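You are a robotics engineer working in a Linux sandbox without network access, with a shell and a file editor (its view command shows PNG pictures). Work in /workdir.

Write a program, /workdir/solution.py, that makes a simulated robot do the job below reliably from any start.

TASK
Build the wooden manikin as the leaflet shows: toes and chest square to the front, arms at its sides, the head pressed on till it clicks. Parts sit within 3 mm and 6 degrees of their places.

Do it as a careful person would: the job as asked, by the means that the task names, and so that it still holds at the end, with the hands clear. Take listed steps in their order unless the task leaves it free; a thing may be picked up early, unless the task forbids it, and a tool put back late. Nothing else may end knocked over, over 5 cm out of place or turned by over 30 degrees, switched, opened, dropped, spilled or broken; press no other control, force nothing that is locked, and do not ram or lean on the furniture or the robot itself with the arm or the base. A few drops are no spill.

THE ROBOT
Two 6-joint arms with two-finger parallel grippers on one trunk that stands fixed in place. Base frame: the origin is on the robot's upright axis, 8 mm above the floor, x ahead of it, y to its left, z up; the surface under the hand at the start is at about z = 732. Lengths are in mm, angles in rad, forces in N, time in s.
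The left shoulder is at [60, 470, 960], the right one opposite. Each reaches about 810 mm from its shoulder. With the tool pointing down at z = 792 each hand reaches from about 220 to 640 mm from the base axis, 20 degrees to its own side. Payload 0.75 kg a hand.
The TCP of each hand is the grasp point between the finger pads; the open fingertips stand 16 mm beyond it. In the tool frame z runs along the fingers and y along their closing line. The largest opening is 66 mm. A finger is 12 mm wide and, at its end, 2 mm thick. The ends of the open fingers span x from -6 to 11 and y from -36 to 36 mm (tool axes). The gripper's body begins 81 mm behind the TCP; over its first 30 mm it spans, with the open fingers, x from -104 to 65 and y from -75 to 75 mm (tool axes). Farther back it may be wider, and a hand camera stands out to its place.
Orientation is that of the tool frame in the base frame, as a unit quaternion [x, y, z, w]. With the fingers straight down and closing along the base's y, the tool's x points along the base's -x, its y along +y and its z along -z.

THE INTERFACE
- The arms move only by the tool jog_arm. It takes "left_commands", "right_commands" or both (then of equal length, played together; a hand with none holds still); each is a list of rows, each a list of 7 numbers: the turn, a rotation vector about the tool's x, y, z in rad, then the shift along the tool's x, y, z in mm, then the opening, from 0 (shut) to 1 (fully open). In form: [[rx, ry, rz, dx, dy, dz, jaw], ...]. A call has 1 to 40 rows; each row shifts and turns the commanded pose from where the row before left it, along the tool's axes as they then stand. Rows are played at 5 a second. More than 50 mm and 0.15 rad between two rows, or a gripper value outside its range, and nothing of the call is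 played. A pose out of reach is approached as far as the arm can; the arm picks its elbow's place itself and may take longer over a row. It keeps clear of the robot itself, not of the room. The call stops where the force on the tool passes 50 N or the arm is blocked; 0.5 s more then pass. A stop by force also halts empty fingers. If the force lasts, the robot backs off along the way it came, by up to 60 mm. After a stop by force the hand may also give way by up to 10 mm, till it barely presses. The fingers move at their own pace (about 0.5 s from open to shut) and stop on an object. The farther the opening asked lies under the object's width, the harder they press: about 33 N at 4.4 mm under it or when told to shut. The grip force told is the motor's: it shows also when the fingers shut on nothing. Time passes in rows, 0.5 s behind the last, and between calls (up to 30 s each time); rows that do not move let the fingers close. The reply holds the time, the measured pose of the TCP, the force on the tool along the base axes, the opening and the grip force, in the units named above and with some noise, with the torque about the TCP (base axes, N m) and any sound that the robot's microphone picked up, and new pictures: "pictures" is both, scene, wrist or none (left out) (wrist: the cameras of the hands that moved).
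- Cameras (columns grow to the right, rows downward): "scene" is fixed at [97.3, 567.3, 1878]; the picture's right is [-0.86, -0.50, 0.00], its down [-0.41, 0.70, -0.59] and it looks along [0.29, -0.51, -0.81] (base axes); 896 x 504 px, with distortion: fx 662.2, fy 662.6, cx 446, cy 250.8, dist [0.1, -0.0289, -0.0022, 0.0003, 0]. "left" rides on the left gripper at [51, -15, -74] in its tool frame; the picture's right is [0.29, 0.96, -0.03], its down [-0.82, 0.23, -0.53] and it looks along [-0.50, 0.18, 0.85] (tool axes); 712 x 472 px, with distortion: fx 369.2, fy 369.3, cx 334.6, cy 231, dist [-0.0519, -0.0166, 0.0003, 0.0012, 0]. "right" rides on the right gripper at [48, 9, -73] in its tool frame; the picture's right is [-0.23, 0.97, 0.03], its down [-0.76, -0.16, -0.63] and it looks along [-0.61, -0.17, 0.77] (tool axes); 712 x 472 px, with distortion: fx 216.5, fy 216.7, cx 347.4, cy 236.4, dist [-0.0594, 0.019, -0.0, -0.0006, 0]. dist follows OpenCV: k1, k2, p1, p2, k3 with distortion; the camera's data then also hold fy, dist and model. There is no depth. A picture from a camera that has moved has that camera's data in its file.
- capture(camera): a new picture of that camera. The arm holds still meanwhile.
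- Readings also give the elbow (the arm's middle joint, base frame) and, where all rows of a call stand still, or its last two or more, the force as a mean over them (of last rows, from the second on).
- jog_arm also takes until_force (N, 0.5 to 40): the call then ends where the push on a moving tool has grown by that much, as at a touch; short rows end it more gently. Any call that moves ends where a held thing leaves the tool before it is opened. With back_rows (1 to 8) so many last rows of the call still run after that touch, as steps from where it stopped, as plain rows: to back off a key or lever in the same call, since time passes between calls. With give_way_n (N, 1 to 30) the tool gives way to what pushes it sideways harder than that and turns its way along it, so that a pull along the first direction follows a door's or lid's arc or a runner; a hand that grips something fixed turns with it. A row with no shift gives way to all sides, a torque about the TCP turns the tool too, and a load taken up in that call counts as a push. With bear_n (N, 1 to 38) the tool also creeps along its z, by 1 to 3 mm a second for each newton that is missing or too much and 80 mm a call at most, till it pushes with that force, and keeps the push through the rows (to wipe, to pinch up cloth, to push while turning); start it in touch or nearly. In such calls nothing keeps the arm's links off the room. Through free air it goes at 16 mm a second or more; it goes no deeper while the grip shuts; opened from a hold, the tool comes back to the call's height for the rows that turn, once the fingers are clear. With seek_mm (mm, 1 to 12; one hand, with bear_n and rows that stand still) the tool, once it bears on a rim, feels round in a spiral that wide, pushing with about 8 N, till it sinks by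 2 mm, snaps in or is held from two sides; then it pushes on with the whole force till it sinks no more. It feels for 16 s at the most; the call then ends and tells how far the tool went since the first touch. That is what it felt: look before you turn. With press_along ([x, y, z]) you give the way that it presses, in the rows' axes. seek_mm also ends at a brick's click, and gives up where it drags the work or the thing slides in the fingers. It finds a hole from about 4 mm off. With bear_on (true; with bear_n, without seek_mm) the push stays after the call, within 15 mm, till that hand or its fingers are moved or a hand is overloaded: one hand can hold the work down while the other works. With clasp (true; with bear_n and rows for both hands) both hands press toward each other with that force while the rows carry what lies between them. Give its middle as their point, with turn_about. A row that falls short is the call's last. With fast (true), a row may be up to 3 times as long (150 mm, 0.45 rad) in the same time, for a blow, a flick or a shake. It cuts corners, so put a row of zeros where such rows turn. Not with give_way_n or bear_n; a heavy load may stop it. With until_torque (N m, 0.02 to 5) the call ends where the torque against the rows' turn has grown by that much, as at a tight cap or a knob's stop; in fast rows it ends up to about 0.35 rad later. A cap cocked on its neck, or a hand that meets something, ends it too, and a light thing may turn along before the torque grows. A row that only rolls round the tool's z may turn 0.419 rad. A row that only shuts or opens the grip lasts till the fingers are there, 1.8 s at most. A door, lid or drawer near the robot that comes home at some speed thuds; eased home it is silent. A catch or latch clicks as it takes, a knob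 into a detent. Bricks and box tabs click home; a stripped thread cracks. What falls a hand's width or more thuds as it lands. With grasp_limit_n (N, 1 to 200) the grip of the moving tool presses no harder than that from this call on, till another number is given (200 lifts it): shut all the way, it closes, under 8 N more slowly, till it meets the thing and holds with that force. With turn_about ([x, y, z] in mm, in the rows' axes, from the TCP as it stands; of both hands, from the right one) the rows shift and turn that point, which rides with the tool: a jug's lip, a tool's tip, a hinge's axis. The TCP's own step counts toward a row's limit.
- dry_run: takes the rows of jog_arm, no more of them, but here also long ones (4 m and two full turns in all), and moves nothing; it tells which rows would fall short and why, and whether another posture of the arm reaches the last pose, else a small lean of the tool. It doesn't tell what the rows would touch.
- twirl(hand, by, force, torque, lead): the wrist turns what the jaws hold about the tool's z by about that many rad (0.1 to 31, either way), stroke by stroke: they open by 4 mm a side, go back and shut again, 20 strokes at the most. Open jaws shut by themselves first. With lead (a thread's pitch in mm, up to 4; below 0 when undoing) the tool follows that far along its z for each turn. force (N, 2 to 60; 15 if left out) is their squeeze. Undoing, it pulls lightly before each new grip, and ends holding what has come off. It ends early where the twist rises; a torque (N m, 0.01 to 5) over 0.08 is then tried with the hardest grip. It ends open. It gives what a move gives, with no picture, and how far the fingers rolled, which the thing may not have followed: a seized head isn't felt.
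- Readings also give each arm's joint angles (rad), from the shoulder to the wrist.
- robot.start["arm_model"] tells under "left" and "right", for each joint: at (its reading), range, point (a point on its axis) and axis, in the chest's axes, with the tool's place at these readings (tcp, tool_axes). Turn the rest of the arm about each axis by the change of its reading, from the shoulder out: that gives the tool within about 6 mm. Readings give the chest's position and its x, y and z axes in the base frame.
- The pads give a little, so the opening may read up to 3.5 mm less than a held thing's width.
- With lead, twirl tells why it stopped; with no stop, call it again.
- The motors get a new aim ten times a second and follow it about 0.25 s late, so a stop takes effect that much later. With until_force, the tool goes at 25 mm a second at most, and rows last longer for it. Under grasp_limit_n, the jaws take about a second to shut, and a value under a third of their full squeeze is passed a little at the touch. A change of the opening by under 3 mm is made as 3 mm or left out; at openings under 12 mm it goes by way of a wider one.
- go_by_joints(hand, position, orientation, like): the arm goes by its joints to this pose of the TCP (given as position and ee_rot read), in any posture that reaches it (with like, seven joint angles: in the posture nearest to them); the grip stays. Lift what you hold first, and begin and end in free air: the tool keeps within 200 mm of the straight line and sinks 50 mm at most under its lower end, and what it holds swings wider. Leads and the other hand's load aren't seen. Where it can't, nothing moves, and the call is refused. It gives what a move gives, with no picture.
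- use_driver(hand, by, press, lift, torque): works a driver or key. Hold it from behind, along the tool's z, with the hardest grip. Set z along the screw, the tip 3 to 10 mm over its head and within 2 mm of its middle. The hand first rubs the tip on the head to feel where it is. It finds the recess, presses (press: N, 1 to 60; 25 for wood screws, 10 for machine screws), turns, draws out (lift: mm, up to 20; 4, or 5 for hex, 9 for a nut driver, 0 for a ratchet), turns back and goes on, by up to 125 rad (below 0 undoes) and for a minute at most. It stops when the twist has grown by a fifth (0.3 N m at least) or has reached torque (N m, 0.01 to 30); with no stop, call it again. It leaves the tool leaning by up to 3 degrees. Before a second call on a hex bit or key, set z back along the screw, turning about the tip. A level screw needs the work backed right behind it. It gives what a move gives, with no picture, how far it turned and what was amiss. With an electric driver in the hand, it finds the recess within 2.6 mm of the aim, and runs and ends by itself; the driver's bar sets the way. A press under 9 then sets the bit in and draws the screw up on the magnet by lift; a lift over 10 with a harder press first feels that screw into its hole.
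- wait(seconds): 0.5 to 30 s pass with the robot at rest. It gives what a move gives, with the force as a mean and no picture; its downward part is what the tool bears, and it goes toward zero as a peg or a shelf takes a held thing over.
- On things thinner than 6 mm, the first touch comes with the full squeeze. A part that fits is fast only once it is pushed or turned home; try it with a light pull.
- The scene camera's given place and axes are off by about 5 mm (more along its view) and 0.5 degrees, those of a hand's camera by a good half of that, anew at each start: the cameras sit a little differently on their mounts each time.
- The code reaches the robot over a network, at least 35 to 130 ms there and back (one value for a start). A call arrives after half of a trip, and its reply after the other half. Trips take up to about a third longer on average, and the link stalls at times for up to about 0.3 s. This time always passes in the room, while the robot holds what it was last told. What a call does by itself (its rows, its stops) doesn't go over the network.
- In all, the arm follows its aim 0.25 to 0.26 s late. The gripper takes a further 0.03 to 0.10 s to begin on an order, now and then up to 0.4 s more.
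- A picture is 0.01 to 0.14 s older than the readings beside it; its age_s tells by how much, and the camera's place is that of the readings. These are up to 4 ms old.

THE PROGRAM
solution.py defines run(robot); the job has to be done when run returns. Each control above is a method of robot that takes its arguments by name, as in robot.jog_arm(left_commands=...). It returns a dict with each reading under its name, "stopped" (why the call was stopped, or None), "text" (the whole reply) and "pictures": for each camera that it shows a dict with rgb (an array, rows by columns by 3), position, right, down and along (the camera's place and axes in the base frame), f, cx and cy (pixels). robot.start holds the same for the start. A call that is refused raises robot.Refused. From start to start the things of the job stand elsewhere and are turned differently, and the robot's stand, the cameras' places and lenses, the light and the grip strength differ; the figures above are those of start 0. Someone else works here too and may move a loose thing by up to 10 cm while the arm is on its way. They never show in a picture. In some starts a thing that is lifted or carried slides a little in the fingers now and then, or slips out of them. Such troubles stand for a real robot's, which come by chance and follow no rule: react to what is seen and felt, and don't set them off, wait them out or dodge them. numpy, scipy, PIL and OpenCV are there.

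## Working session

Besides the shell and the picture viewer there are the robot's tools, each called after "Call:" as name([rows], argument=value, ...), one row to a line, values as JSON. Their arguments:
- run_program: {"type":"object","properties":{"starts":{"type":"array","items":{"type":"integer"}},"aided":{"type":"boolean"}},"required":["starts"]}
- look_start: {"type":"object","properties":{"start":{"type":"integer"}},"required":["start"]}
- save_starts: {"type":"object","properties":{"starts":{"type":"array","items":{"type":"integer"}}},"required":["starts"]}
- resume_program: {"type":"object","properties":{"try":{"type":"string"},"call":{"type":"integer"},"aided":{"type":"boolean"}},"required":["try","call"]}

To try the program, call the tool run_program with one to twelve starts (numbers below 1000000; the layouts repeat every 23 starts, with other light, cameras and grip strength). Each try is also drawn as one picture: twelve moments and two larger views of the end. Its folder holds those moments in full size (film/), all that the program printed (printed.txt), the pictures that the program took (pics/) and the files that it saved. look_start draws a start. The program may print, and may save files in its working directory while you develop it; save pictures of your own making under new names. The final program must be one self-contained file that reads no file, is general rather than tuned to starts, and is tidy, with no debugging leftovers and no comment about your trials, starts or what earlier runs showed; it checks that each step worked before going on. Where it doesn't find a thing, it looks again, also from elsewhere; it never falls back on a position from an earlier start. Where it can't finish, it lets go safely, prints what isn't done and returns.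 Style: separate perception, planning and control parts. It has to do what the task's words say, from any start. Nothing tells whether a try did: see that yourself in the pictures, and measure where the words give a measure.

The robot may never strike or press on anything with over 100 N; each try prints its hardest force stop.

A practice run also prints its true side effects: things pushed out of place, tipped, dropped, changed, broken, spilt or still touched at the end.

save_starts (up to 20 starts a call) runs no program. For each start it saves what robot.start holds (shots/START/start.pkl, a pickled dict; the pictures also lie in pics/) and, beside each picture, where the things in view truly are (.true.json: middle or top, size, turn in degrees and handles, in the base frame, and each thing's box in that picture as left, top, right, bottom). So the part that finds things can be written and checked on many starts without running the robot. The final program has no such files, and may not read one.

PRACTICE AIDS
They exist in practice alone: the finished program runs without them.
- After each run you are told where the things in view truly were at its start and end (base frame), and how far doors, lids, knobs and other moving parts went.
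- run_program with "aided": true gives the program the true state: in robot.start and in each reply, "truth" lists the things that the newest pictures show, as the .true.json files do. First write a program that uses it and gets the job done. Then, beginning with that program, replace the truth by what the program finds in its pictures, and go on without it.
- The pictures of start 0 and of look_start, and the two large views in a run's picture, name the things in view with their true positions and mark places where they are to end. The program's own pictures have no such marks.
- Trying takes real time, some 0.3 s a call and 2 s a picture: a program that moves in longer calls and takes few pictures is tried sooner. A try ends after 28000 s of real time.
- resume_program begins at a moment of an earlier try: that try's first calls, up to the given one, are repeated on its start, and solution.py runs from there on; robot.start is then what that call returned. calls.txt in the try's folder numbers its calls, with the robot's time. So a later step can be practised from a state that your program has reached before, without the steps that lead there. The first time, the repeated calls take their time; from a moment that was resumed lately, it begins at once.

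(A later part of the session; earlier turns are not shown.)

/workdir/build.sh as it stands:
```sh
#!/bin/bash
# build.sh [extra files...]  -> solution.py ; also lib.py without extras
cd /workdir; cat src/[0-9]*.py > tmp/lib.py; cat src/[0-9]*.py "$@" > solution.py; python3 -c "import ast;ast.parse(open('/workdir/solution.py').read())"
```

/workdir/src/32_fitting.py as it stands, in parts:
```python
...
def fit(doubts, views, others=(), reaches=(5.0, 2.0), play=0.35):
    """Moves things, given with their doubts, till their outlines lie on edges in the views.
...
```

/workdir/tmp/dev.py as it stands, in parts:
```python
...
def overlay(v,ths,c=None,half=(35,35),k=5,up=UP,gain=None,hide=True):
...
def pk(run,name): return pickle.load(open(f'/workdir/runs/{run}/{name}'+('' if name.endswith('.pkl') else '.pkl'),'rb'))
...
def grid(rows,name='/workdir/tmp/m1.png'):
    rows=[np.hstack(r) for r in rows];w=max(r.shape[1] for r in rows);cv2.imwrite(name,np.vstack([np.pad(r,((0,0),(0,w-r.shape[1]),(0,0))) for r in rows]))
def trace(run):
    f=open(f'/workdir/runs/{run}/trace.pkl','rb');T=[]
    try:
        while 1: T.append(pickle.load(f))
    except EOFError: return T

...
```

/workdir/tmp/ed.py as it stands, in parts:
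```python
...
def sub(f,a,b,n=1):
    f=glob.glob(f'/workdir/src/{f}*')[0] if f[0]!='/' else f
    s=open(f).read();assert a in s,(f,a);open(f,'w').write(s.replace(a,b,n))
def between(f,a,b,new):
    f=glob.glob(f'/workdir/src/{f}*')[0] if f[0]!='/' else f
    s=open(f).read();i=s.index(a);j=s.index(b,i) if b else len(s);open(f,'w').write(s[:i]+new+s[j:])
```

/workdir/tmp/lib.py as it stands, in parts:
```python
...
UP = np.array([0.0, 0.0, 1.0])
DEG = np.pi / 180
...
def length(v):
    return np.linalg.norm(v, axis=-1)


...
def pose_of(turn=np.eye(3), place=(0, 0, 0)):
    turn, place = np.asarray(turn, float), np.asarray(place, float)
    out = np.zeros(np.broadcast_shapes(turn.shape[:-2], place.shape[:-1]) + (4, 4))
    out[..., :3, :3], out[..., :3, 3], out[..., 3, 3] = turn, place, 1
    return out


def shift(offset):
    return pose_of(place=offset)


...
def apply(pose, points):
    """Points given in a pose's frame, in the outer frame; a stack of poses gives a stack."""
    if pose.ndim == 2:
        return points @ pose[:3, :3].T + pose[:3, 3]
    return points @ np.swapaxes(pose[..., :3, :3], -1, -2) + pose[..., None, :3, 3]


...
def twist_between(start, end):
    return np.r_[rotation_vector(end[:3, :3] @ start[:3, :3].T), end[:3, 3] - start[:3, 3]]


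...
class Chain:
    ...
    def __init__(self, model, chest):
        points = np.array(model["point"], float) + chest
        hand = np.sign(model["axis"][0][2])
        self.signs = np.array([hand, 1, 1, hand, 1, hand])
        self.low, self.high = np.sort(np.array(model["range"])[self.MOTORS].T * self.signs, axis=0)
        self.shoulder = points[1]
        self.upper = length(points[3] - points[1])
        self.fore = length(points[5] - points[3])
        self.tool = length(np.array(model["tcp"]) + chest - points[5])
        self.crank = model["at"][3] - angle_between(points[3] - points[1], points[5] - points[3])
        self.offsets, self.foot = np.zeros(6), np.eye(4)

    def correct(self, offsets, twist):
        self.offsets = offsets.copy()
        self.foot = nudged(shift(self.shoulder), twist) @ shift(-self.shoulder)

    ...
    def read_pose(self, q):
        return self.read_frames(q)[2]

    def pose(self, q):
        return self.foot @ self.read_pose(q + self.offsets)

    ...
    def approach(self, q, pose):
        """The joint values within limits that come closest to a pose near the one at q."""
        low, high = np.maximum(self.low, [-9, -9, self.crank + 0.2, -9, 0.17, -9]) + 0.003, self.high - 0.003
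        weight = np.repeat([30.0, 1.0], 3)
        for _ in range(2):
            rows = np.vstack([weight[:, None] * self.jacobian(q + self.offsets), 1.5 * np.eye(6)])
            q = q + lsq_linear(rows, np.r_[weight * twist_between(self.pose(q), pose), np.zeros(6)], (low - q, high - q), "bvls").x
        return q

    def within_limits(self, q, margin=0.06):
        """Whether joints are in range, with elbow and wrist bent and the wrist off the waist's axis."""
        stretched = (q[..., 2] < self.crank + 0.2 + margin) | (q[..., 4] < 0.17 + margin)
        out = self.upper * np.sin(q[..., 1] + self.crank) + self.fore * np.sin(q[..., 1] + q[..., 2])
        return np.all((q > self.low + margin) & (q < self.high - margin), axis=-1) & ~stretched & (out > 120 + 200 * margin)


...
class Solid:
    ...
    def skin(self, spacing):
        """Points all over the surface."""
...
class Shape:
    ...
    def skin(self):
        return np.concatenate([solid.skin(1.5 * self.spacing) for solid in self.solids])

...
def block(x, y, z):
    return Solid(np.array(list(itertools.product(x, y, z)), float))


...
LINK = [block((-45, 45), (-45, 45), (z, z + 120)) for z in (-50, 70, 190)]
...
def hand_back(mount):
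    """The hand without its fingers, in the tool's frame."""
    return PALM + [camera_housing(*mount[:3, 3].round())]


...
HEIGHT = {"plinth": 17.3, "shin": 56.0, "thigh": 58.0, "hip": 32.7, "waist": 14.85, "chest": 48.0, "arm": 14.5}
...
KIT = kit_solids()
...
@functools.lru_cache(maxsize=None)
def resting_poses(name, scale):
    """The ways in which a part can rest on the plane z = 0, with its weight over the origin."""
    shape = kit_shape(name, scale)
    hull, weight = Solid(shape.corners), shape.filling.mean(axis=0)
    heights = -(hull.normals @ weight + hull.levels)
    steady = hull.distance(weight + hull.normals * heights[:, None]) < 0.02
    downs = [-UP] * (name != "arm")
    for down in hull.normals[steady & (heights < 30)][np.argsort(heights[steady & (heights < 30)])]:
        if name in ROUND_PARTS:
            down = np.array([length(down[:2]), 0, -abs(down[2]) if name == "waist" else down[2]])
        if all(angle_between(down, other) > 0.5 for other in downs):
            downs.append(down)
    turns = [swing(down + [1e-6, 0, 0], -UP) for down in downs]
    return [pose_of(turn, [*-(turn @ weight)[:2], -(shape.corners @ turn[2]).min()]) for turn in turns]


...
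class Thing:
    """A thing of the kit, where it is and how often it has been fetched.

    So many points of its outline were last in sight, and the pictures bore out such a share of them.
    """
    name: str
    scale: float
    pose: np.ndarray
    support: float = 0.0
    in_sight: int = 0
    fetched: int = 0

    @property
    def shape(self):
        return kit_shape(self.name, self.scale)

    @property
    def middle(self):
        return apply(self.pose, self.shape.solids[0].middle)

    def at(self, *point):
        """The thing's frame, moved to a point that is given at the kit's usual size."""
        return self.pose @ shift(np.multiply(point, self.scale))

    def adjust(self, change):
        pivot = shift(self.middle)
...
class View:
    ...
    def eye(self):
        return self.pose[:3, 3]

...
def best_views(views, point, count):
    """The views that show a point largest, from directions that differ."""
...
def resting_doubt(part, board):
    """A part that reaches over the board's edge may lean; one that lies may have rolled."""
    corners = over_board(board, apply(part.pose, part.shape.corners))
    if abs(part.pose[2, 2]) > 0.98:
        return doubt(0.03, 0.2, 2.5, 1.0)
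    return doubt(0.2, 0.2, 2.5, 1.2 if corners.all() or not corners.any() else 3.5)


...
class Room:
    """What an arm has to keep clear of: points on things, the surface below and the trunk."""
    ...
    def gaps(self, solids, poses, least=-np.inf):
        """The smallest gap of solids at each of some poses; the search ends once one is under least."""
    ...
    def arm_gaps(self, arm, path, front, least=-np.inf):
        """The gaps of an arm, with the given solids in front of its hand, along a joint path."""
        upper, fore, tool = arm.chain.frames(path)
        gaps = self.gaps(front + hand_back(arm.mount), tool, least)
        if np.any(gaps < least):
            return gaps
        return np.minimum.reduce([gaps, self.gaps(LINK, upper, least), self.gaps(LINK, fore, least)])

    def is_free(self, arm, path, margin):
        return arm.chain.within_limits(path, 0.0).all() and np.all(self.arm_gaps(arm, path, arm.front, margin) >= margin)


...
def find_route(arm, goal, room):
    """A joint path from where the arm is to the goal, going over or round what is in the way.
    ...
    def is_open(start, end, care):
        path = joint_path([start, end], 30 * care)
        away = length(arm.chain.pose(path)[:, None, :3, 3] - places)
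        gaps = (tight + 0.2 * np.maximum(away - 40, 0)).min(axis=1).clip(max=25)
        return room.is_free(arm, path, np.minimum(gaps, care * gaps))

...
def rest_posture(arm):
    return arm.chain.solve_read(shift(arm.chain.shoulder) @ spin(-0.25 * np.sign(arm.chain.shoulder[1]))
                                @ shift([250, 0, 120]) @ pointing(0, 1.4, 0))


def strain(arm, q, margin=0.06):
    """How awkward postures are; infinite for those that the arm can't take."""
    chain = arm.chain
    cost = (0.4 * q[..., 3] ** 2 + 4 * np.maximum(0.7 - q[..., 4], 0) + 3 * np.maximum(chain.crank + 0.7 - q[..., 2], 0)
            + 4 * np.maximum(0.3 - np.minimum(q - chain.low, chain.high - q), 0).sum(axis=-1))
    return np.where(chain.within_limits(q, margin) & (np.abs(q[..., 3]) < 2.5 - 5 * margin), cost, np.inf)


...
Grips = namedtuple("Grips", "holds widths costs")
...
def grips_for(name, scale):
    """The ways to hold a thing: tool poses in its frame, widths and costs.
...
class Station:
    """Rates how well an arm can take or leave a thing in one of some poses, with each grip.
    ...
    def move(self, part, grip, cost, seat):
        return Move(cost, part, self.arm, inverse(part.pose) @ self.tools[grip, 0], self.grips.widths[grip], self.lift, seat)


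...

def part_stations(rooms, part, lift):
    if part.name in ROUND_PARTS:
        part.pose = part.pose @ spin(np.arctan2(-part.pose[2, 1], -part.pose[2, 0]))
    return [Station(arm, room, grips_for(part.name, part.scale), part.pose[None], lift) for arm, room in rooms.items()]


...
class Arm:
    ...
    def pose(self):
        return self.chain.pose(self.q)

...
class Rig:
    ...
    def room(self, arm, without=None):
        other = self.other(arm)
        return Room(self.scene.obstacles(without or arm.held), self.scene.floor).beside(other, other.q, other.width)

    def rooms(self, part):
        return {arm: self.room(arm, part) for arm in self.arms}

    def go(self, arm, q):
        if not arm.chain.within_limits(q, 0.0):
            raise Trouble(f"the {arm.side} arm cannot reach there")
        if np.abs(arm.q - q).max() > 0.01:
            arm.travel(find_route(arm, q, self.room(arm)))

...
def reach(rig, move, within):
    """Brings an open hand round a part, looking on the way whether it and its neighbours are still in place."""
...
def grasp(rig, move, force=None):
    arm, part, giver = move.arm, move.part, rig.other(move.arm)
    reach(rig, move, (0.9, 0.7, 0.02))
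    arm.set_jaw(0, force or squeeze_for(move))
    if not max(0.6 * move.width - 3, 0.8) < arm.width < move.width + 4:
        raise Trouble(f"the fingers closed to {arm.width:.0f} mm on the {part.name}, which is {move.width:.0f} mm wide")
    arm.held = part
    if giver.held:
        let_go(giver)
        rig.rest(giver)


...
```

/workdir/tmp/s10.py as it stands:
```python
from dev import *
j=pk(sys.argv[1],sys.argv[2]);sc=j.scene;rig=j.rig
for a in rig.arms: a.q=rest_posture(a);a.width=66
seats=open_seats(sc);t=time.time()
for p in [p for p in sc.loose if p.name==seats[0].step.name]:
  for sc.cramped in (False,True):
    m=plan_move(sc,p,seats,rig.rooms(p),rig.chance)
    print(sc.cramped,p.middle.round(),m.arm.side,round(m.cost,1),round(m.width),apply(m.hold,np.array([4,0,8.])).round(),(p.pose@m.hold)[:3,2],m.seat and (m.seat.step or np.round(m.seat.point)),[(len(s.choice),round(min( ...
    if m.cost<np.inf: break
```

View /workdir/tmp/m1.png

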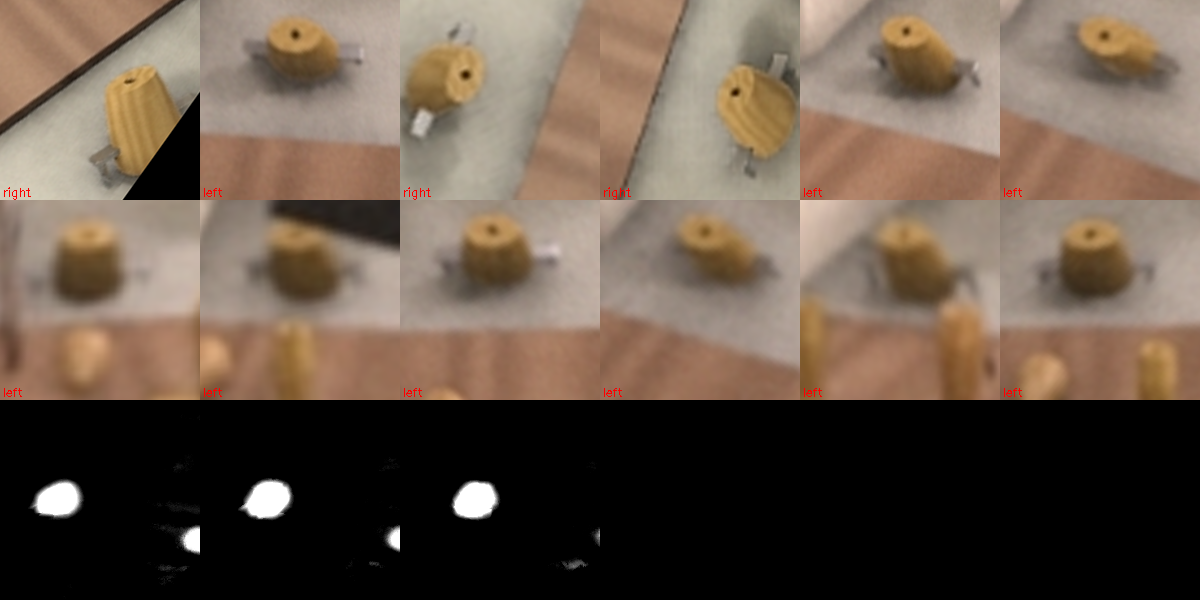

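```bash
cd /workdir/tmp; cat ../src/32_fitting.py; cat > d3.py <<'EOF'
from dev import *
job,V=pk('057_start252',sys.argv[1]);sc=job.scene
for n in KIT:
    if n in HEIGHT and n!='plinth' or n=='head': print(n,[p[2,:3].round(2).tolist() for p in resting_poses(n,1.0)])
c=np.array([435,-424,765.]);B=best_views(V,c,8);ch=np.random.default_rng(0);R=[];t=time.time()
for k in range(150):
    g=Thing('chest',sc.board.scale,pose_of(Rotation.random(None,ch).as_matrix()));g.pose=shift(c-g.middle)@g.pose
    g.pose=shift(UP*(sc.board.pose[2,3]-apply(g.pose,g.shape.corners)[:,2].min()))@g.pose;p=g.pose
    fit({g:resting_doubt(g,sc.board)},B,[sc.board,sc.plinth]);R.append((g.support,g,p))
print(time.time()-t)
R.sort(key=lambda r:-r[0])
for s,g,p in R[:8]: print(round(s,2),g.middle.round(),g.pose[2,:3],round(length(twist_between(p,g.pose)[:3])/DEG))
g=R[0][1]
for k in range(3): fit({g:resting_doubt(g,sc.board)},B,[sc.board,sc.plinth]);print(g.support,g.pose[2,:3],apply(g.pose,g.shape.corners)[:,2].min()-sc.board.pose[2,3])
grid([[overlay(v,[g],half=(45,45),k=3) for v in B[i:i+4]] for i in (0,4)])
EOF
python3 d3.py survey180
```

```text
# ======================================================================================
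# Perception: fitting shapes to pictures
# ======================================================================================

def sample(image, pixels, smooth=cv2.INTER_LINEAR):
    return cv2.remap(image, pixels.astype(np.float32), None, smooth, borderMode=cv2.BORDER_REPLICATE)


def hidden(eye, points, bodies):
    """Which points an eye can't see for the bodies, given as pose, solids and a margin."""
    covered = np.zeros(len(points), bool)
    for pose, solids, margin in bodies:
        back = inverse(pose)
        local_eye, local_points = apply(back, eye), apply(back, points)
        for solid in solids:
            covered |= solid.hides(local_eye, local_points, margin)
    return covered


def find_edges(view, points, outward, reach):
    """Looks across an outline for edges that run along it.

    Gives for each point the offsets and strengths of the four best edges, and a pixel's size.
    """
    pixels = view.project(points)
    across = (view.project(points + 0.1 * outward) - pixels) * 10
    along = unit(view.project(points + 0.1 * np.cross(outward, unit(points - view.eye))) - pixels)
    count = int(np.clip(2 * reach * np.median(length(across)), 6, 40))
    offsets = np.linspace(-reach, reach, 2 * count + 1)
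    lines = pixels[:, None] + offsets[:, None] * across[:, None]
    (left, top), (right, bottom) = np.maximum(lines.min(axis=(0, 1)) - 6, 0).astype(int), lines.max(axis=(0, 1)).astype(int) + 7
    image = cv2.GaussianBlur(view.rgb[top:bottom, left:right].astype(np.float32), (5, 5), 0.7)
    lines -= [left, top]
    span = np.maximum(0.8, 0.7 * length(across) * reach / count)[:, None, None]

    def contrast(direction):
        ahead, behind = (sample(image, lines + way * span * direction[:, None], cv2.INTER_CUBIC) for way in (1, -1))
        grey = (ahead - behind).mean(axis=2)
        return np.hypot(grey, 1.5 * length(ahead - behind - grey[..., None])) / (40 + ahead.mean(axis=(1, 2)))[:, None]

    rise = contrast(along[:, ::-1] * [1, -1])
    before, here, after = rise[:, :-2], rise[:, 1:-1], rise[:, 2:]
    clean = np.maximum(here - contrast(along)[:, 1:-1], 0) * ((here > before) & (here >= after))
    places = offsets[1:-1] + reach / count * (after - before) / np.maximum(2 * (2 * here - before - after), 1e-9) * (clean > 0)
    best = np.argsort(-clean, axis=1)[:, :4]
    strength = np.take_along_axis(clean, best, axis=1)
    return np.take_along_axis(places, best, axis=1), strength ** 2 / (strength ** 2 + 0.04 ** 2), 1 / length(across)


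def doubt(tilt=0.0, turn=0.0, aside=0.0, height=0.0, size=0.0):
    """How far a thing may be off in each of its seven unknowns."""
    return np.array([tilt, tilt, turn, aside, aside, height, size])


def outline_evidence(things, views, others, reach, shifts):
    """The edges near the things' outlines, and how each unknown would move these outlines.

    After the things' own unknowns come the shifts: a small one for each view, and one of the
    other arm against the arm that took the first view.
    """
    rows, own = [], 7 * len(things)
    for v, view in enumerate(views):
        foreign = view.side != views[0].side
        for t, thing in enumerate(things):
            points, outward = thing.shape.outline(apply(inverse(thing.pose), view.eye))
            points, outward = apply(thing.pose, points), outward @ thing.pose[:3, :3].T
            shifted = points + shifts[v] + shifts[-1] * foreign
            keep = view.shows(view.project(shifted), 5)
            cover = [(one.pose, one.shape.solids, 0.0) for one in (*things, *others) if one is not thing]
            keep[keep] = ~hidden(view.eye, (points + 1.5 * unit(view.eye - points))[keep], view.hands + cover)
            if keep.sum() >= 5:
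                levers, outward = points[keep] - thing.middle, outward[keep]
                effect = np.zeros((len(levers), own + shifts.size))
                effect[:, 7 * t:7 * t + 7] = np.c_[np.cross(levers, outward), outward, np.sum(levers * outward, axis=1)]
                effect[:, own + 3 * v:own + 3 * v + 3], effect[:, -3:] = outward, outward * foreign
                rows.append((np.full(len(levers), t), effect, *find_edges(view, shifted[keep], outward, reach)))
    return [np.concatenate(column) for column in zip(*rows)]


def fit(doubts, views, others=(), reaches=(5.0, 2.0), play=0.35):
    """Moves things, given with their doubts, till their outlines lie on edges in the views.

    Notes each one's support. The other things only count as covering them. Each view but the
    first may be off its place by about the play.
    """
    things, own = list(doubts), 7 * len(doubts)
    spread = np.r_[np.ravel(list(doubts.values())), np.repeat([0.3] + [play] * (len(views) - 1) + [0.8], 3)]
    total, chance = np.zeros(len(spread)), np.random.default_rng(0)
    for reach in reaches:
        for thing in things:
            thing.support, thing.in_sight = 0.0, 0
        evidence = outline_evidence(things, views, [one for one in others if one not in doubts], reach, total[own:].reshape(-1, 3))
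        if not evidence:
            return
        owner, effect, offsets, strength, pixel = evidence
        effect, sharp = effect * spread, np.hypot(0.5 * pixel, 0.3)
        guesses = chance.normal(size=(1 if reach < 3 else 16, len(spread)))
        guesses[0] = 0
        for blur in np.linspace(0.3 * reach, 0, 8).tolist() + [0, 0]:
            width = np.hypot(sharp, blur)
            match = strength * np.exp(-0.5 * ((offsets - (guesses @ effect.T)[..., None]) / width[:, None]) ** 2)
            share = 0.3 * match / ((0.1 + match.sum(axis=2)) * width ** 2)[..., None]
            guesses = np.array([np.linalg.solve((effect.T * one.sum(axis=1)) @ effect + np.eye(len(spread)),
                                                (one * offsets).sum(axis=1) @ effect - total) for one in share])
        best = np.argmax(0.3 * np.log(0.1 + match.sum(axis=2)).sum(axis=1) - 0.5 * length(guesses + total) ** 2)
        total += guesses[best]
        for t, thing in enumerate(things):
            thing.adjust((guesses[best] * spread)[7 * t:7 * t + 7])
            thing.in_sight = np.sum(owner == t)
            thing.support = match[best, owner == t].max(axis=1).sum() / max(thing.in_sight, 20)


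def fit_from(poses, thing, spread, views, others):
    """Fits a thing from each of several poses and keeps the result that is borne out best, favouring the first."""
    twins = [replace(thing, pose=pose) for pose in poses]
    for twin in twins:
        fit({twin: spread}, views, [one for one in others if one is not thing])
    best = max(twins, key=lambda twin: twin.support * twin.in_sight / (twin.in_sight + 10) + 0.05 * (twin is twins[0]))
    thing.pose, thing.support, thing.in_sight = best.pose, best.support, best.in_sight


def is_gone(thing, views, others):
    """Whether the views show clearly that a thing is not where it was."""
    twin = replace(thing)
    fit_from([thing.pose], twin, doubt(0.01, 0.03, 1.0, 0.5), views, [one for one in others if one is not thing])
    return twin.in_sight > 40 and twin.support < 0.3


shin [[-0.0, 0.0, 1.0], [1.0, 0.0, 0.02], [-1.0, 0.0, 0.02], [-0.13, -0.99, 0.02], [-0.0, 0.9, -0.44]]
thigh [[-0.0, 0.0, 1.0], [-1.0, 0.0, 0.07], [-0.0, 0.0, -1.0]]
hip [[-0.0, 0.0, 1.0], [0.08, 0.99, -0.13], [0.08, -0.99, -0.13]]
waist [[-0.0, 0.0, 1.0], [-0.8, 0.0, 0.61]]
chest [[-0.0, 0.0, 1.0], [0.09, 0.99, 0.13], [0.09, -0.99, 0.13], [-0.0, 0.0, -1.0], [0.81, 0.0, 0.59], [-0.81, 0.0, 0.59]]
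arm [[-0.1, -1.0, 0.0], [-0.1, 1.0, 0.0], [-0.98, -0.2, -0.05], [0.97, 0.13, 0.23]]
head [[-0.0, 0.0, 1.0], [-0.97, 0.0, 0.25], [-0.0, 0.0, -1.0]]
13.681786298751831
0.45 [ 435. -422.  768.] [-0.11 -0.55 -0.83] 15
0.42 [ 435. -423.  768.] [-0.09 -0.5  -0.86] 15
0.35 [ 434. -424.  764.] [-0.02 -0.72 -0.69] 10
0.33 [ 435. -423.  766.] [-0.14  0.54 -0.83] 15
0.32 [ 435. -425.  767.] [-0.05 -0.54  0.84] 6
0.32 [ 437. -426.  766.] [-0.47  0.69 -0.55] 10
0.31 [ 435. -423.  766.] [ 0.33 -0.61  0.72] 7
0.3 [ 434. -423.  764.] [-0.4  -0.77 -0.49] 7
0.5366057277769908 [ 0.04 -0.55 -0.84] 0.37516957169418674
0.5693622303825683 [ 0.07 -0.55 -0.84] 0.17398442098351552
0.5665009126676082 [ 0.07 -0.54 -0.84] 0.1027704160463827
```

View /workdir/tmp/m1.png

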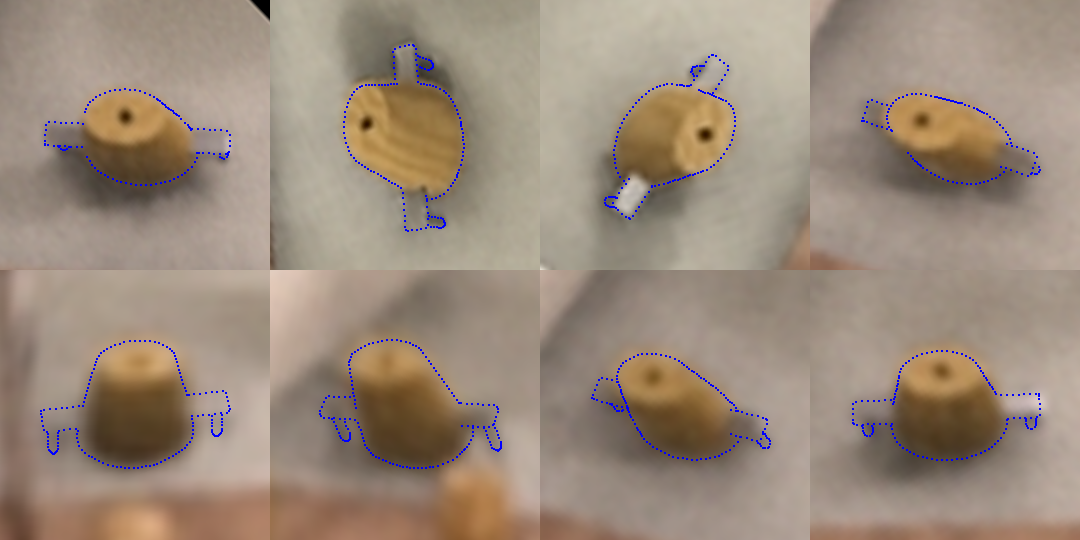

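```bash
cd /workdir/tmp; cat ed.py; cp -r ../src ../old/src_057; sed -n 1,60p ../src/20_shapes.py; ls ../runs/*/survey[0-9]*.pkl | awk -F/ '{print $3}' | uniq | tr '\n' ' '; df -h /workdir | tail -1
```

```text
import glob
def sub(f,a,b,n=1):
    f=glob.glob(f'/workdir/src/{f}*')[0] if f[0]!='/' else f
    s=open(f).read();assert a in s,(f,a);open(f,'w').write(s.replace(a,b,n))
def between(f,a,b,new):
    f=glob.glob(f'/workdir/src/{f}*')[0] if f[0]!='/' else f
    s=open(f).read();i=s.index(a);j=s.index(b,i) if b else len(s);open(f,'w').write(s[:i]+new+s[j:])
# ======================================================================================
# Shapes
# ======================================================================================

class Solid:
    """A convex body."""

    def __init__(self, corners):
        self.hull = hull = ConvexHull(corners)
        self.corners = hull.points[hull.vertices]
        planes = np.unique(hull.equations.round(4), axis=0)
        self.normals, self.levels = planes[:, :3], planes[:, 3]
        self.middle = (self.corners.min(axis=0) + self.corners.max(axis=0)) / 2
        self.radius = length(self.corners - self.middle).max()

    def moved(self, pose):
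        return Solid(apply(pose, self.corners))

    def distance(self, points):
        """How far points are outside; near edges it tells a little less than the truth."""
        return (points @ self.normals.T + self.levels).max(axis=-1)

    def hides(self, eye, points, margin):
        """Which points lie in or behind the body, grown by a margin, as seen from the eye."""
        rays = points - eye
        along = np.clip(rays @ (self.middle - eye) / np.sum(rays * rays, axis=-1), 0, 1)
        near = length(eye + along[:, None] * rays - self.middle) < self.radius + 2 * abs(margin)
        if near.any():
            slope = rays[near] @ self.normals.T + 1e-12
            crossing = (margin - self.normals @ eye - self.levels) / slope
            enters = np.where(slope < 0, crossing, 0).max(axis=1, initial=0)
            near[near] = enters < np.where(slope > 0, crossing, 1).min(axis=1, initial=1)
        return near

    def skin(self, spacing):
        """Points all over the surface."""
        points = [self.corners]
        for a, b, c in self.hull.points[self.hull.simplices]:
            steps = np.linspace(0, 1, 2 + int(1.5 * length([a - b, b - c, c - a]).max() / spacing))
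            u, v = combinations_of(steps, steps)
            points.append((a + np.outer(u, b - a) + np.outer(v, c - a))[u + v < 1.001])
        return thinned(np.concatenate(points), spacing)

    def edges(self, spacing):
        """Rows of a point on an edge, the edge's direction and the normals of its two faces."""
        hull = self.hull
        face, corner = np.nonzero(hull.neighbors > np.arange(len(hull.neighbors))[:, None])
        start, end = (hull.points[hull.simplices[face, (corner + k) % 3]] for k in (1, 2))
        one, other = hull.equations[face, :3], hull.equations[hull.neighbors[face, corner], :3]
        count = np.where(angle_between(one, other) > 0.01, np.ceil(length(end - start) / spacing), 0).astype(int)
        edge = np.repeat(np.arange(len(count)), count)
        share = (np.arange(len(edge)) - (np.cumsum(count) - count)[edge] + 0.5) / count[edge]
        return np.stack([start[edge] + share[:, None] * (end - start)[edge], unit(end - start)[edge],
                         one[edge], other[edge]], axis=1)


class Shape:
    """Convex solids, and marks on their upward faces as rows of a point and a direction."""

    def __init__(self, solids, marks, spacing):
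023_start0 023_start14 026_start0 026_start4 031_start4 031_start8 037_start14 037_start2 039_start209 039_start220 041_start220 041_start222 042_start220 044_start220 046_start233 046_start246 047_start236 047_start248 048_start230 048_start231 055_start235 055_start237 055_start239 055_start240 056_start241 056_start242 056_start247 056_start271 057_start249 057_start250 057_start251 057_start252 /dev/vda        252G   11G   71G  14% /
```

```bash
cd /workdir/tmp; cat > e.py <<'EOF'
from ed import *
sub('10','''        self.offsets, self.foot = np.zeros(6), np.eye(4)
''','''        self.least = np.maximum(self.low, [-9, -9, self.crank + 0.2, -9, 0.17, -9])    # keeps elbow and wrist bent
        self.offsets, self.foot = np.zeros(6), np.eye(4)
''')
sub('10','low, high = np.maximum(self.low, [-9, -9, self.crank + 0.2, -9, 0.17, -9]) + 0.003, self.high - 0.003','low, high = self.least + 0.003, self.high - 0.003')
between('10','    def within_limits',None,'''    def slack(self, q):
        """How far the joints are from their limits, and from bringing the wrist over the waist's axis."""
        out = self.upper * np.sin(q[..., 1] + self.crank) + self.fore * np.sin(q[..., 1] + q[..., 2])
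        return np.minimum(np.minimum(q - self.least, self.high - q).min(axis=-1), (out - 120) / 200)


''')
sub('40','''        return np.minimum.reduce([gaps, self.gaps(LINK, upper, least), self.gaps(LINK, fore, least)])

    def is_free(self, arm, path, margin):
        return arm.chain.within_limits(path, 0.0).all() and np.all(self.arm_gaps(arm, path, arm.front, margin) >= margin)
''','''        return np.minimum.reduce([gaps, self.gaps(LINK, upper, least), self.gaps(LINK, fore, least),
                                  PLATFORM.gaps(hand_back(arm.mount), arm.chain.read_pose(path), least)])

    def is_free(self, arm, path, margin, slack=0.0):
        return np.all(arm.chain.slack(path) > slack) and np.all(self.arm_gaps(arm, path, arm.front, margin) >= margin)


# The front of the robot's platform and of the arms' feet on it. The robot keeps read poses out of there.
PLATFORM = Room(np.concatenate([block((100, 179), (y - half, y + half), z).skin(8) for y, half, z in
                                ((0, 620, (770, 835)), (470, 100, (835, 880)), (-470, 100, (835, 880)))]), lambda places: 0.0)
''')
sub('40','return room.is_free(arm, path, np.minimum(gaps, care * gaps))','return room.is_free(arm, path, np.minimum(gaps, care * gaps), min(arm.chain.slack(arm.q) - 0.02, 0))')
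sub('40','np.where(chain.within_limits(q, margin) & (','np.where((chain.slack(q) > margin) & (')
sub('50','if not arm.chain.within_limits(q, 0.0):','if not arm.chain.slack(q) > 0:')
sub('22','''def resting_poses(name, scale):
    """The ways in which a part can rest on the plane z = 0, with its weight over the origin."""''','''def resting_poses(name, scale, leeway=0.02):
    """The ways in which a part can rest on the plane z = 0, with its weight over the origin.

    That weight may lie beside the face which bears it by the leeway.
    """''')
sub('22','heights[:, None]) < 0.02','heights[:, None]) < leeway')
sub('22','''    """A thing of the kit, where it is and how often it has been fetched.
''','''    """A thing of the kit, where it is, how often it has been fetched and at which tool poses that failed.
''')
sub('22','''    fetched: int = 0
''','''    fetched: int = 0
    missed: tuple = ()
''')
sub('42','''def part_stations(rooms, part, lift):
    if''','''def part_stations(rooms, part, lift):
    """Stations for taking a part where it is, at which grips like those that failed cost more."""
    if''')
sub('42','''    return [Station(arm, room, grips_for(part.name, part.scale), part.pose[None], lift) for arm, room in rooms.items()]
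''','''    holds, widths, costs = grips_for(part.name, part.scale)
    costs = costs + sum(6 * np.exp(-2 * np.sum((part.pose @ holds - tool)[:, :3, :3] ** 2, axis=(1, 2))) for tool in part.missed)
    return [Station(arm, room, Grips(holds, widths, costs), part.pose[None], lift) for arm, room in rooms.items()]
''')
sub('52','''    reach(rig, move, (0.9, 0.7, 0.02))
''','''    part.missed += (part.pose @ move.hold,)
    reach(rig, move, (0.9, 0.7, 0.02))
''')
sub('52','''    arm.held = part
    if giver''','''    arm.held, part.missed = part, ()
    if giver''')
EOF
python3 e.py; grep -n within_limits ../src/*.py | head; ../build.sh src/dev.py; cat > d4.py <<'EOF'
from dev import *
for lw in (1.5,3,5):
  print(lw)
  for n in ('shin','thigh','hip','waist','chest','arm','head'): print(' ',n,[p[2,:3].round(2).tolist() for p in resting_poses(n,1.0,lw)])
D=pk('059_start250','dry')
bad=np.array(["robot's body" in d[4] and 'no clear posture' in d[4] for d in D]);good=np.array(['every row' in d[4] for d in D])
t=time.time();g=np.array([PLATFORM.gaps(hand_back(d[3]),d[2])[0] for d in D]);print(time.time()-t,np.sort(g[bad])[-10:],(g[good]<0.7).sum())
j=pk('057_start250','ck509');a=j.rig.arms[0]
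for t in trace('057_start250'):
    if t[0] in(517,520,521,524): print(t[0],PLATFORM.gaps(hand_back(a.mount),a.chain.read_pose(t[6])))
j=pk('057_start249','ck621');a=j.rig.arms[0];print(a.chain.slack(a.q),len(find_route(a,rest_posture(a),j.rig.room(a))))
EOF
python3 d4.py; python3 s10.py 057_start250 ck509
```

```text
1.5
  shin [[-0.0, 0.0, 1.0], [1.0, 0.0, 0.02], [-1.0, 0.0, 0.02], [-0.79, -0.61, 0.02], [0.79, -0.61, 0.02], [-0.38, -0.92, 0.02], [0.38, -0.92, 0.02], [-0.35, 0.83, -0.43], [0.35, 0.83, -0.43]]
  thigh [[-0.0, 0.0, 1.0], [-1.0, 0.0, 0.07], [-0.0, 0.0, -1.0]]
  hip [[-0.0, 0.0, 1.0], [0.08, 0.99, -0.13], [0.08, -0.99, -0.13], [-0.43, 0.89, -0.15], [-0.43, -0.89, -0.15], [0.62, -0.76, -0.17], [0.62, 0.76, -0.17], [-0.82, 0.54, -0.19], [-0.82, -0.54, -0.19], [0.94, -0.25, -0.22], [0.94, 0.25, -0.22], [0.93, -0.2, 0.3], [-0.93, -0.2, 0.3]]
  waist [[-0.0, 0.0, 1.0], [-0.8, 0.0, 0.61]]
  chest [[-0.0, 0.0, 1.0], [0.09, -0.99, 0.13], [0.09, 0.99, 0.13], [-0.0, 0.0, -1.0], [0.79, -0.16, 0.6], [-0.79, -0.16, 0.6]]
  arm [[-0.1, -1.0, 0.0], [-0.1, 1.0, 0.0], [-0.83, -0.56, -0.04], [-0.83, 0.56, -0.04], [0.6, -0.79, 0.14], [0.6, 0.79, 0.14], [0.9, -0.37, 0.21], [0.9, 0.37, 0.21]]
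  head [[-0.0, 0.0, 1.0], [-0.97, 0.0, 0.25], [-0.93, 0.0, -0.36], [-0.41, 0.0, -0.91]]
3
  shin [[-0.0, 0.0, 1.0], [1.0, 0.0, 0.02], [-1.0, 0.0, 0.02], [-0.79, -0.61, 0.02], [0.79, -0.61, 0.02], [-0.38, -0.92, 0.02], [0.38, -0.92, 0.02], [0.76, 0.58, -0.3], [-0.76, 0.58, -0.3], [-0.35, 0.83, -0.43], [0.35, 0.83, -0.43]]
  thigh [[-0.0, 0.0, 1.0], [-1.0, 0.0, 0.07], [-0.0, 0.0, -1.0]]
  hip [[-0.0, 0.0, 1.0], [-0.08, -0.99, -0.13], [-0.08, 0.99, -0.13], [0.43, -0.89, -0.15], [0.43, 0.89, -0.15], [-0.62, 0.76, -0.17], [-0.62, -0.76, -0.17], [0.82, -0.54, -0.19], [0.82, 0.54, -0.19], [-0.94, 0.25, -0.22], [-0.94, -0.25, -0.22], [-0.8, -0.53, 0.28], [-0.8, 0.53, 0.28], [0.93, -0.2, 0.3]]
  waist [[-0.0, 0.0, 1.0], [-0.8, 0.0, 0.61]]
  chest [[-0.0, 0.0, 1.0], [0.09, 0.99, 0.13], [-0.09, -0.99, 0.13], [-0.0, 0.0, -1.0], [0.79, 0.16, 0.6], [-0.79, -0.16, 0.6]]
  arm [[-0.1, -1.0, 0.0], [-0.1, 1.0, 0.0], [-0.83, -0.56, -0.04], [-0.83, 0.56, -0.04], [0.6, -0.79, 0.14], [0.6, 0.79, 0.14], [0.9, -0.37, 0.21], [0.9, 0.37, 0.21]]
  head [[-0.0, 0.0, 1.0], [-0.97, 0.0, 0.25], [-0.93, 0.0, -0.36], [-0.41, 0.0, -0.91]]
5
  shin [[-0.0, 0.0, 1.0], [1.0, 0.0, 0.02], [-1.0, 0.0, 0.02], [-0.79, -0.61, 0.02], [0.79, -0.61, 0.02], [-0.38, -0.92, 0.02], [0.38, -0.92, 0.02], [-0.76, 0.58, -0.3], [0.76, 0.58, -0.3], [0.35, 0.83, -0.43], [-0.35, 0.83, -0.43]]
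  thigh [[-0.0, 0.0, 1.0], [-1.0, 0.0, 0.07], [-0.0, 0.0, -1.0]]
  hip [[-0.0, 0.0, 1.0], [-0.08, -0.99, -0.13], [-0.08, 0.99, -0.13], [0.43, -0.89, -0.15], [0.43, 0.89, -0.15], [-0.62, 0.76, -0.17], [-0.62, -0.76, -0.17], [0.82, -0.54, -0.19], [0.82, 0.54, -0.19], [-0.94, 0.25, -0.22], [-0.94, -0.25, -0.22], [-0.8, -0.53, 0.28], [-0.8, 0.53, 0.28], [0.93, -0.2, 0.3]]
  waist [[-0.0, 0.0, 1.0], [-0.8, 0.0, 0.61]]
  chest [[-0.0, 0.0, 1.0], [-0.09, 0.99, 0.13], [-0.09, -0.99, 0.13], [0.43, 0.85, 0.3], [0.43, -0.85, 0.3], [0.43, 0.87, -0.22], [0.43, -0.87, -0.22], [-0.43, -0.87, -0.22], [-0.43, 0.87, -0.22], [-0.0, 0.0, -1.0], [0.71, 0.44, 0.56], [-0.71, -0.44, 0.56], [-0.71, 0.44, 0.56], [0.71, -0.44, 0.56]]
  arm [[-0.1, -1.0, 0.0], [-0.1, 1.0, 0.0], [-0.83, -0.56, -0.04], [-0.83, 0.56, -0.04], [0.6, -0.79, 0.14], [0.6, 0.79, 0.14], [0.9, 0.37, 0.21], [0.9, -0.37, 0.21]]
  head [[-0.0, 0.0, 1.0], [-0.97, 0.0, 0.25], [-0.93, 0.0, -0.36], [-0.41, 0.0, -0.91]]
0.10594606399536133 [-2.07 -1.03 -0.44 -0.36  1.82  5.19  5.8   7.88  9.14 10.56] 76
517 [-3.53]
520 [-8.24]
521 [-8.25]
524 [-2.53]Traceback (most recent call last):
  File "/workdir/tmp/d4.py", line 11, in <module>
    j=pk('057_start249','ck621');a=j.rig.arms[0];print(a.chain.slack(a.q),len(find_route(a,rest_posture(a),j.rig.room(a))))
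                                                       ~~~~~~~~~~~~~^^^^^
  File "/workdir/tmp/lib.py", line 246, in slack
    return np.minimum(np.minimum(q - self.least, self.high - q).min(axis=-1), (out - 120) / 200)
                                     ^^^^^^^^^^
AttributeError: 'Chain' object has no attribute 'least'
Traceback (most recent call last):
  File "/workdir/tmp/s10.py", line 7, in <module>
    m=plan_move(sc,p,seats,rig.rooms(p),rig.chance)
  File "/workdir/tmp/lib.py", line 1624, in plan_move
    best = best_move(part, sources, targets)
  File "/workdir/tmp/lib.py", line 1570, in best_move
    bounds = costs + source.bounds(costs < np.inf)
                     ~~~~~~~~~~~~~^^^^^^^^^^^^^^^^
  File "/workdir/tmp/lib.py", line 1509, in bounds
    strains = strain(self.arm, paths, self.joint_margin) + 0.3 * np.fmax(self.arm.chain.load(paths) - 6.5, 0) ** 2
              ~~~~~~^^^^^^^^^^^^^^^^^^^^^^^^^^^^^^^^^^^^
  File "/workdir/tmp/lib.py", line 1248, in strain
    return np.where((chain.slack(q) > margin) & (np.abs(q[..., 3]) < 2.5 - 5 * margin), cost, np.inf)
                     ~~~~~~~~~~~^^^
  File "/workdir/tmp/lib.py", line 246, in slack
    return np.minimum(np.minimum(q - self.least, self.high - q).min(axis=-1), (out - 120) / 200)
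                                     ^^^^^^^^^^
AttributeError: 'Chain' object has no attribute 'least'
```

```bash
cd /workdir/tmp; cat > e.py <<'EOF'
from ed import *
sub('10','''        self.least = np.maximum(self.low, [-9, -9, self.crank + 0.2, -9, 0.17, -9])    # keeps elbow and wrist bent
''','')
sub('10','''    def correct(self, offsets, twist):''','''    @property
    def least(self):
        """The lower limits that keep elbow and wrist bent."""
        return np.maximum(self.low, [-9, -9, self.crank + 0.2, -9, 0.17, -9])

    def correct(self, offsets, twist):''')
EOF
python3 e.py; ../build.sh src/dev.py; cat > d4.py <<'EOF'
from dev import *
D=pk('059_start250','dry')
bad=np.array(["robot's body" in d[4] and 'no clear posture' in d[4] for d in D]);good=np.array(['every row' in d[4] for d in D])
for x,z in ((176,832),(179,835)):
    R=Room(block((100,x),(-620,620),(770,z)).skin(8),lambda p:0.)
    R.TRUNK_FRONT=0
    g=np.array([R.gaps(hand_back(d[3]),d[2])[0] for d in D]);print(np.sort(g[bad])[-10:],(g[good]<0.7).sum())
for d,b,gg in zip(D,bad,g):
    if b and gg>0: print(d[0],d[1],d[2][:3,3],gg,d[4][60:110])
j=pk('057_start249','ck621');a=j.rig.arms[0];print(a.chain.slack(a.q),len(find_route(a,rest_posture(a),j.rig.room(a))))
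EOF
python3 d4.py; python3 s10.py 057_start250 ck509
```

```text
[19.67 20.4  25.32 30.   30.   30.   30.   30.   30.   30.  ] 5
[17.47 17.65 22.32 30.   30.   30.   30.   30.   30.   30.  ] 11
left [-0.89  0.01  2.6   0.42  1.43 -2.27] [170.31 462.86 885.  ] 16.759028983676842  the robot's body; short by 27.0 mm and 0.175 rad;
left [-1.19  0.46  1.75 -0.48  0.58  1.45] [197.08 -14.8  844.07] 30.0  the robot's body; short by 31.0 mm and 0.14 rad; 
left [-1.36  0.88  0.92  0.2   1.6  -0.02] [203.3  -22.83 846.46] 30.0  the robot's body; short by 26.0 mm and 0.052 rad;
left [ 0.17 -0.17  2.85 -0.84  0.66  0.71] [213.13 404.05 819.93] 11.119197592349067  the robot's body; short by 4.0 mm and 0.017 rad; 
left [-0.05 -0.25  2.76 -0.99  0.81 -1.61] [234.61 340.5  867.1 ] 30.0  the robot's body; short by 5.0 mm and 0.052 rad; 
left [-0.78 -0.01  2.8   0.35  0.28 -0.73] [198.63 360.51 780.71] 0.20723704379181385  the robot's body; short by 43.0 mm and 0.017 rad;
left [-1.27  0.71  1.36 -0.15  0.81 -0.52] [203.56 -70.26 816.06] 30.0  the robot's body; short by 33.0 mm and 0.035 rad;
left [-1.26  0.54  1.81  0.04  0.87 -0.87] [189.1   89.74 774.39] 1.8309926041288733  the robot's body; short by 79.0 mm and 0.052 rad;
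left [-1.3   0.5   1.88  0.11  0.69 -2.3 ] [185.58  73.12 778.75] 6.683396726265208  the robot's body; short by 99.0 mm and 0.244 rad;
left [-0.58 -0.16  2.76  0.67  0.84 -0.06] [223.22 473.55 834.38] 17.46684050173191  the robot's body; short by 27.0 mm and 0.105 rad;
left [-1.03  0.2   2.42 -0.18  0.24 -2.51] [217.66 189.89 788.9 ] 7.881090031344897  the robot's body; short by 46.0 mm and 0.244 rad;
left [-1.27  0.39  1.94  0.13  1.2  -0.7 ] [175.44 181.81 823.79] 17.652846869243596  the robot's body; short by 56.0 mm and 0.105 rad;
left [-1.26  0.33  1.91 -0.06  0.8  -2.81] [175.93  78.1  838.93] 30.0  the robot's body; short by 26.0 mm and 0.105 rad;
right [ 1.31  0.62  1.67 -0.21  0.92 -0.37] [204.98 -56.21 776.09] 0.3546514322897849 t the robot's body; short by 91.0 mm and 0.314 rad
right [1.24 0.81 1.32 0.92 0.49 1.75] [192.83 151.47 819.86] 8.612436892500995 t the robot's body; short by 88.0 mm and 0.244 rad
right [ 1.37  0.92  0.98 -0.    1.17  1.45] [175.89  89.52 795.38] 22.323889885871758 t the robot's body; short by 76.0 mm and 0.052 rad
right [1.27 1.07 0.75 0.03 1.17 0.28] [239.12 115.24 778.58] 1.821781483564699 t the robot's body; short by 23.0 mm and 0.035 rad
right [ 1.27  0.45  1.76 -0.03  0.91  1.02] [190.54 -60.09 825.94] 30.0 t the robot's body; short by 29.0 mm and 0.017 rad
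right [-0.44 -0.44  2.8   0.6   0.95 -1.94] [ 211.16 -439.03  866.74] 30.0 t the robot's body; short by 11.0 mm and 0.035 rad
right [1.2  0.28 2.27 0.04 0.49 0.68] [ 174.51 -160.86  786.21] 9.573762311383362 t the robot's body; short by 87.0 mm and 0.07 rad;
right [-0.59  0.24  2.55  0.47  0.84 -2.24] [ 224.51 -498.94  784.11] 6.581740608795183 t the robot's body; short by 22.0 mm and 0.07 rad;
right [1.32 0.95 0.99 0.01 1.17 0.48] [200.14  77.62 778.1 ] 5.19217530340358 t the robot's body; short by 97.0 mm and 0.105 rad
right [ 0.81  0.41  2.29 -0.37  1.73  0.39] [ 197.09 -429.85  890.61] 9.14274041626119 t the robot's body; short by 6.0 mm and 0.035 rad;
-0.06143705895962348 111
False [355. 155. 752.] left 8.4 22 [ 2.  1. 11.] [ 0.66 -0.02 -0.75] Step(name='waist', side=0) [(12, 3), (0, 0)] 1
```

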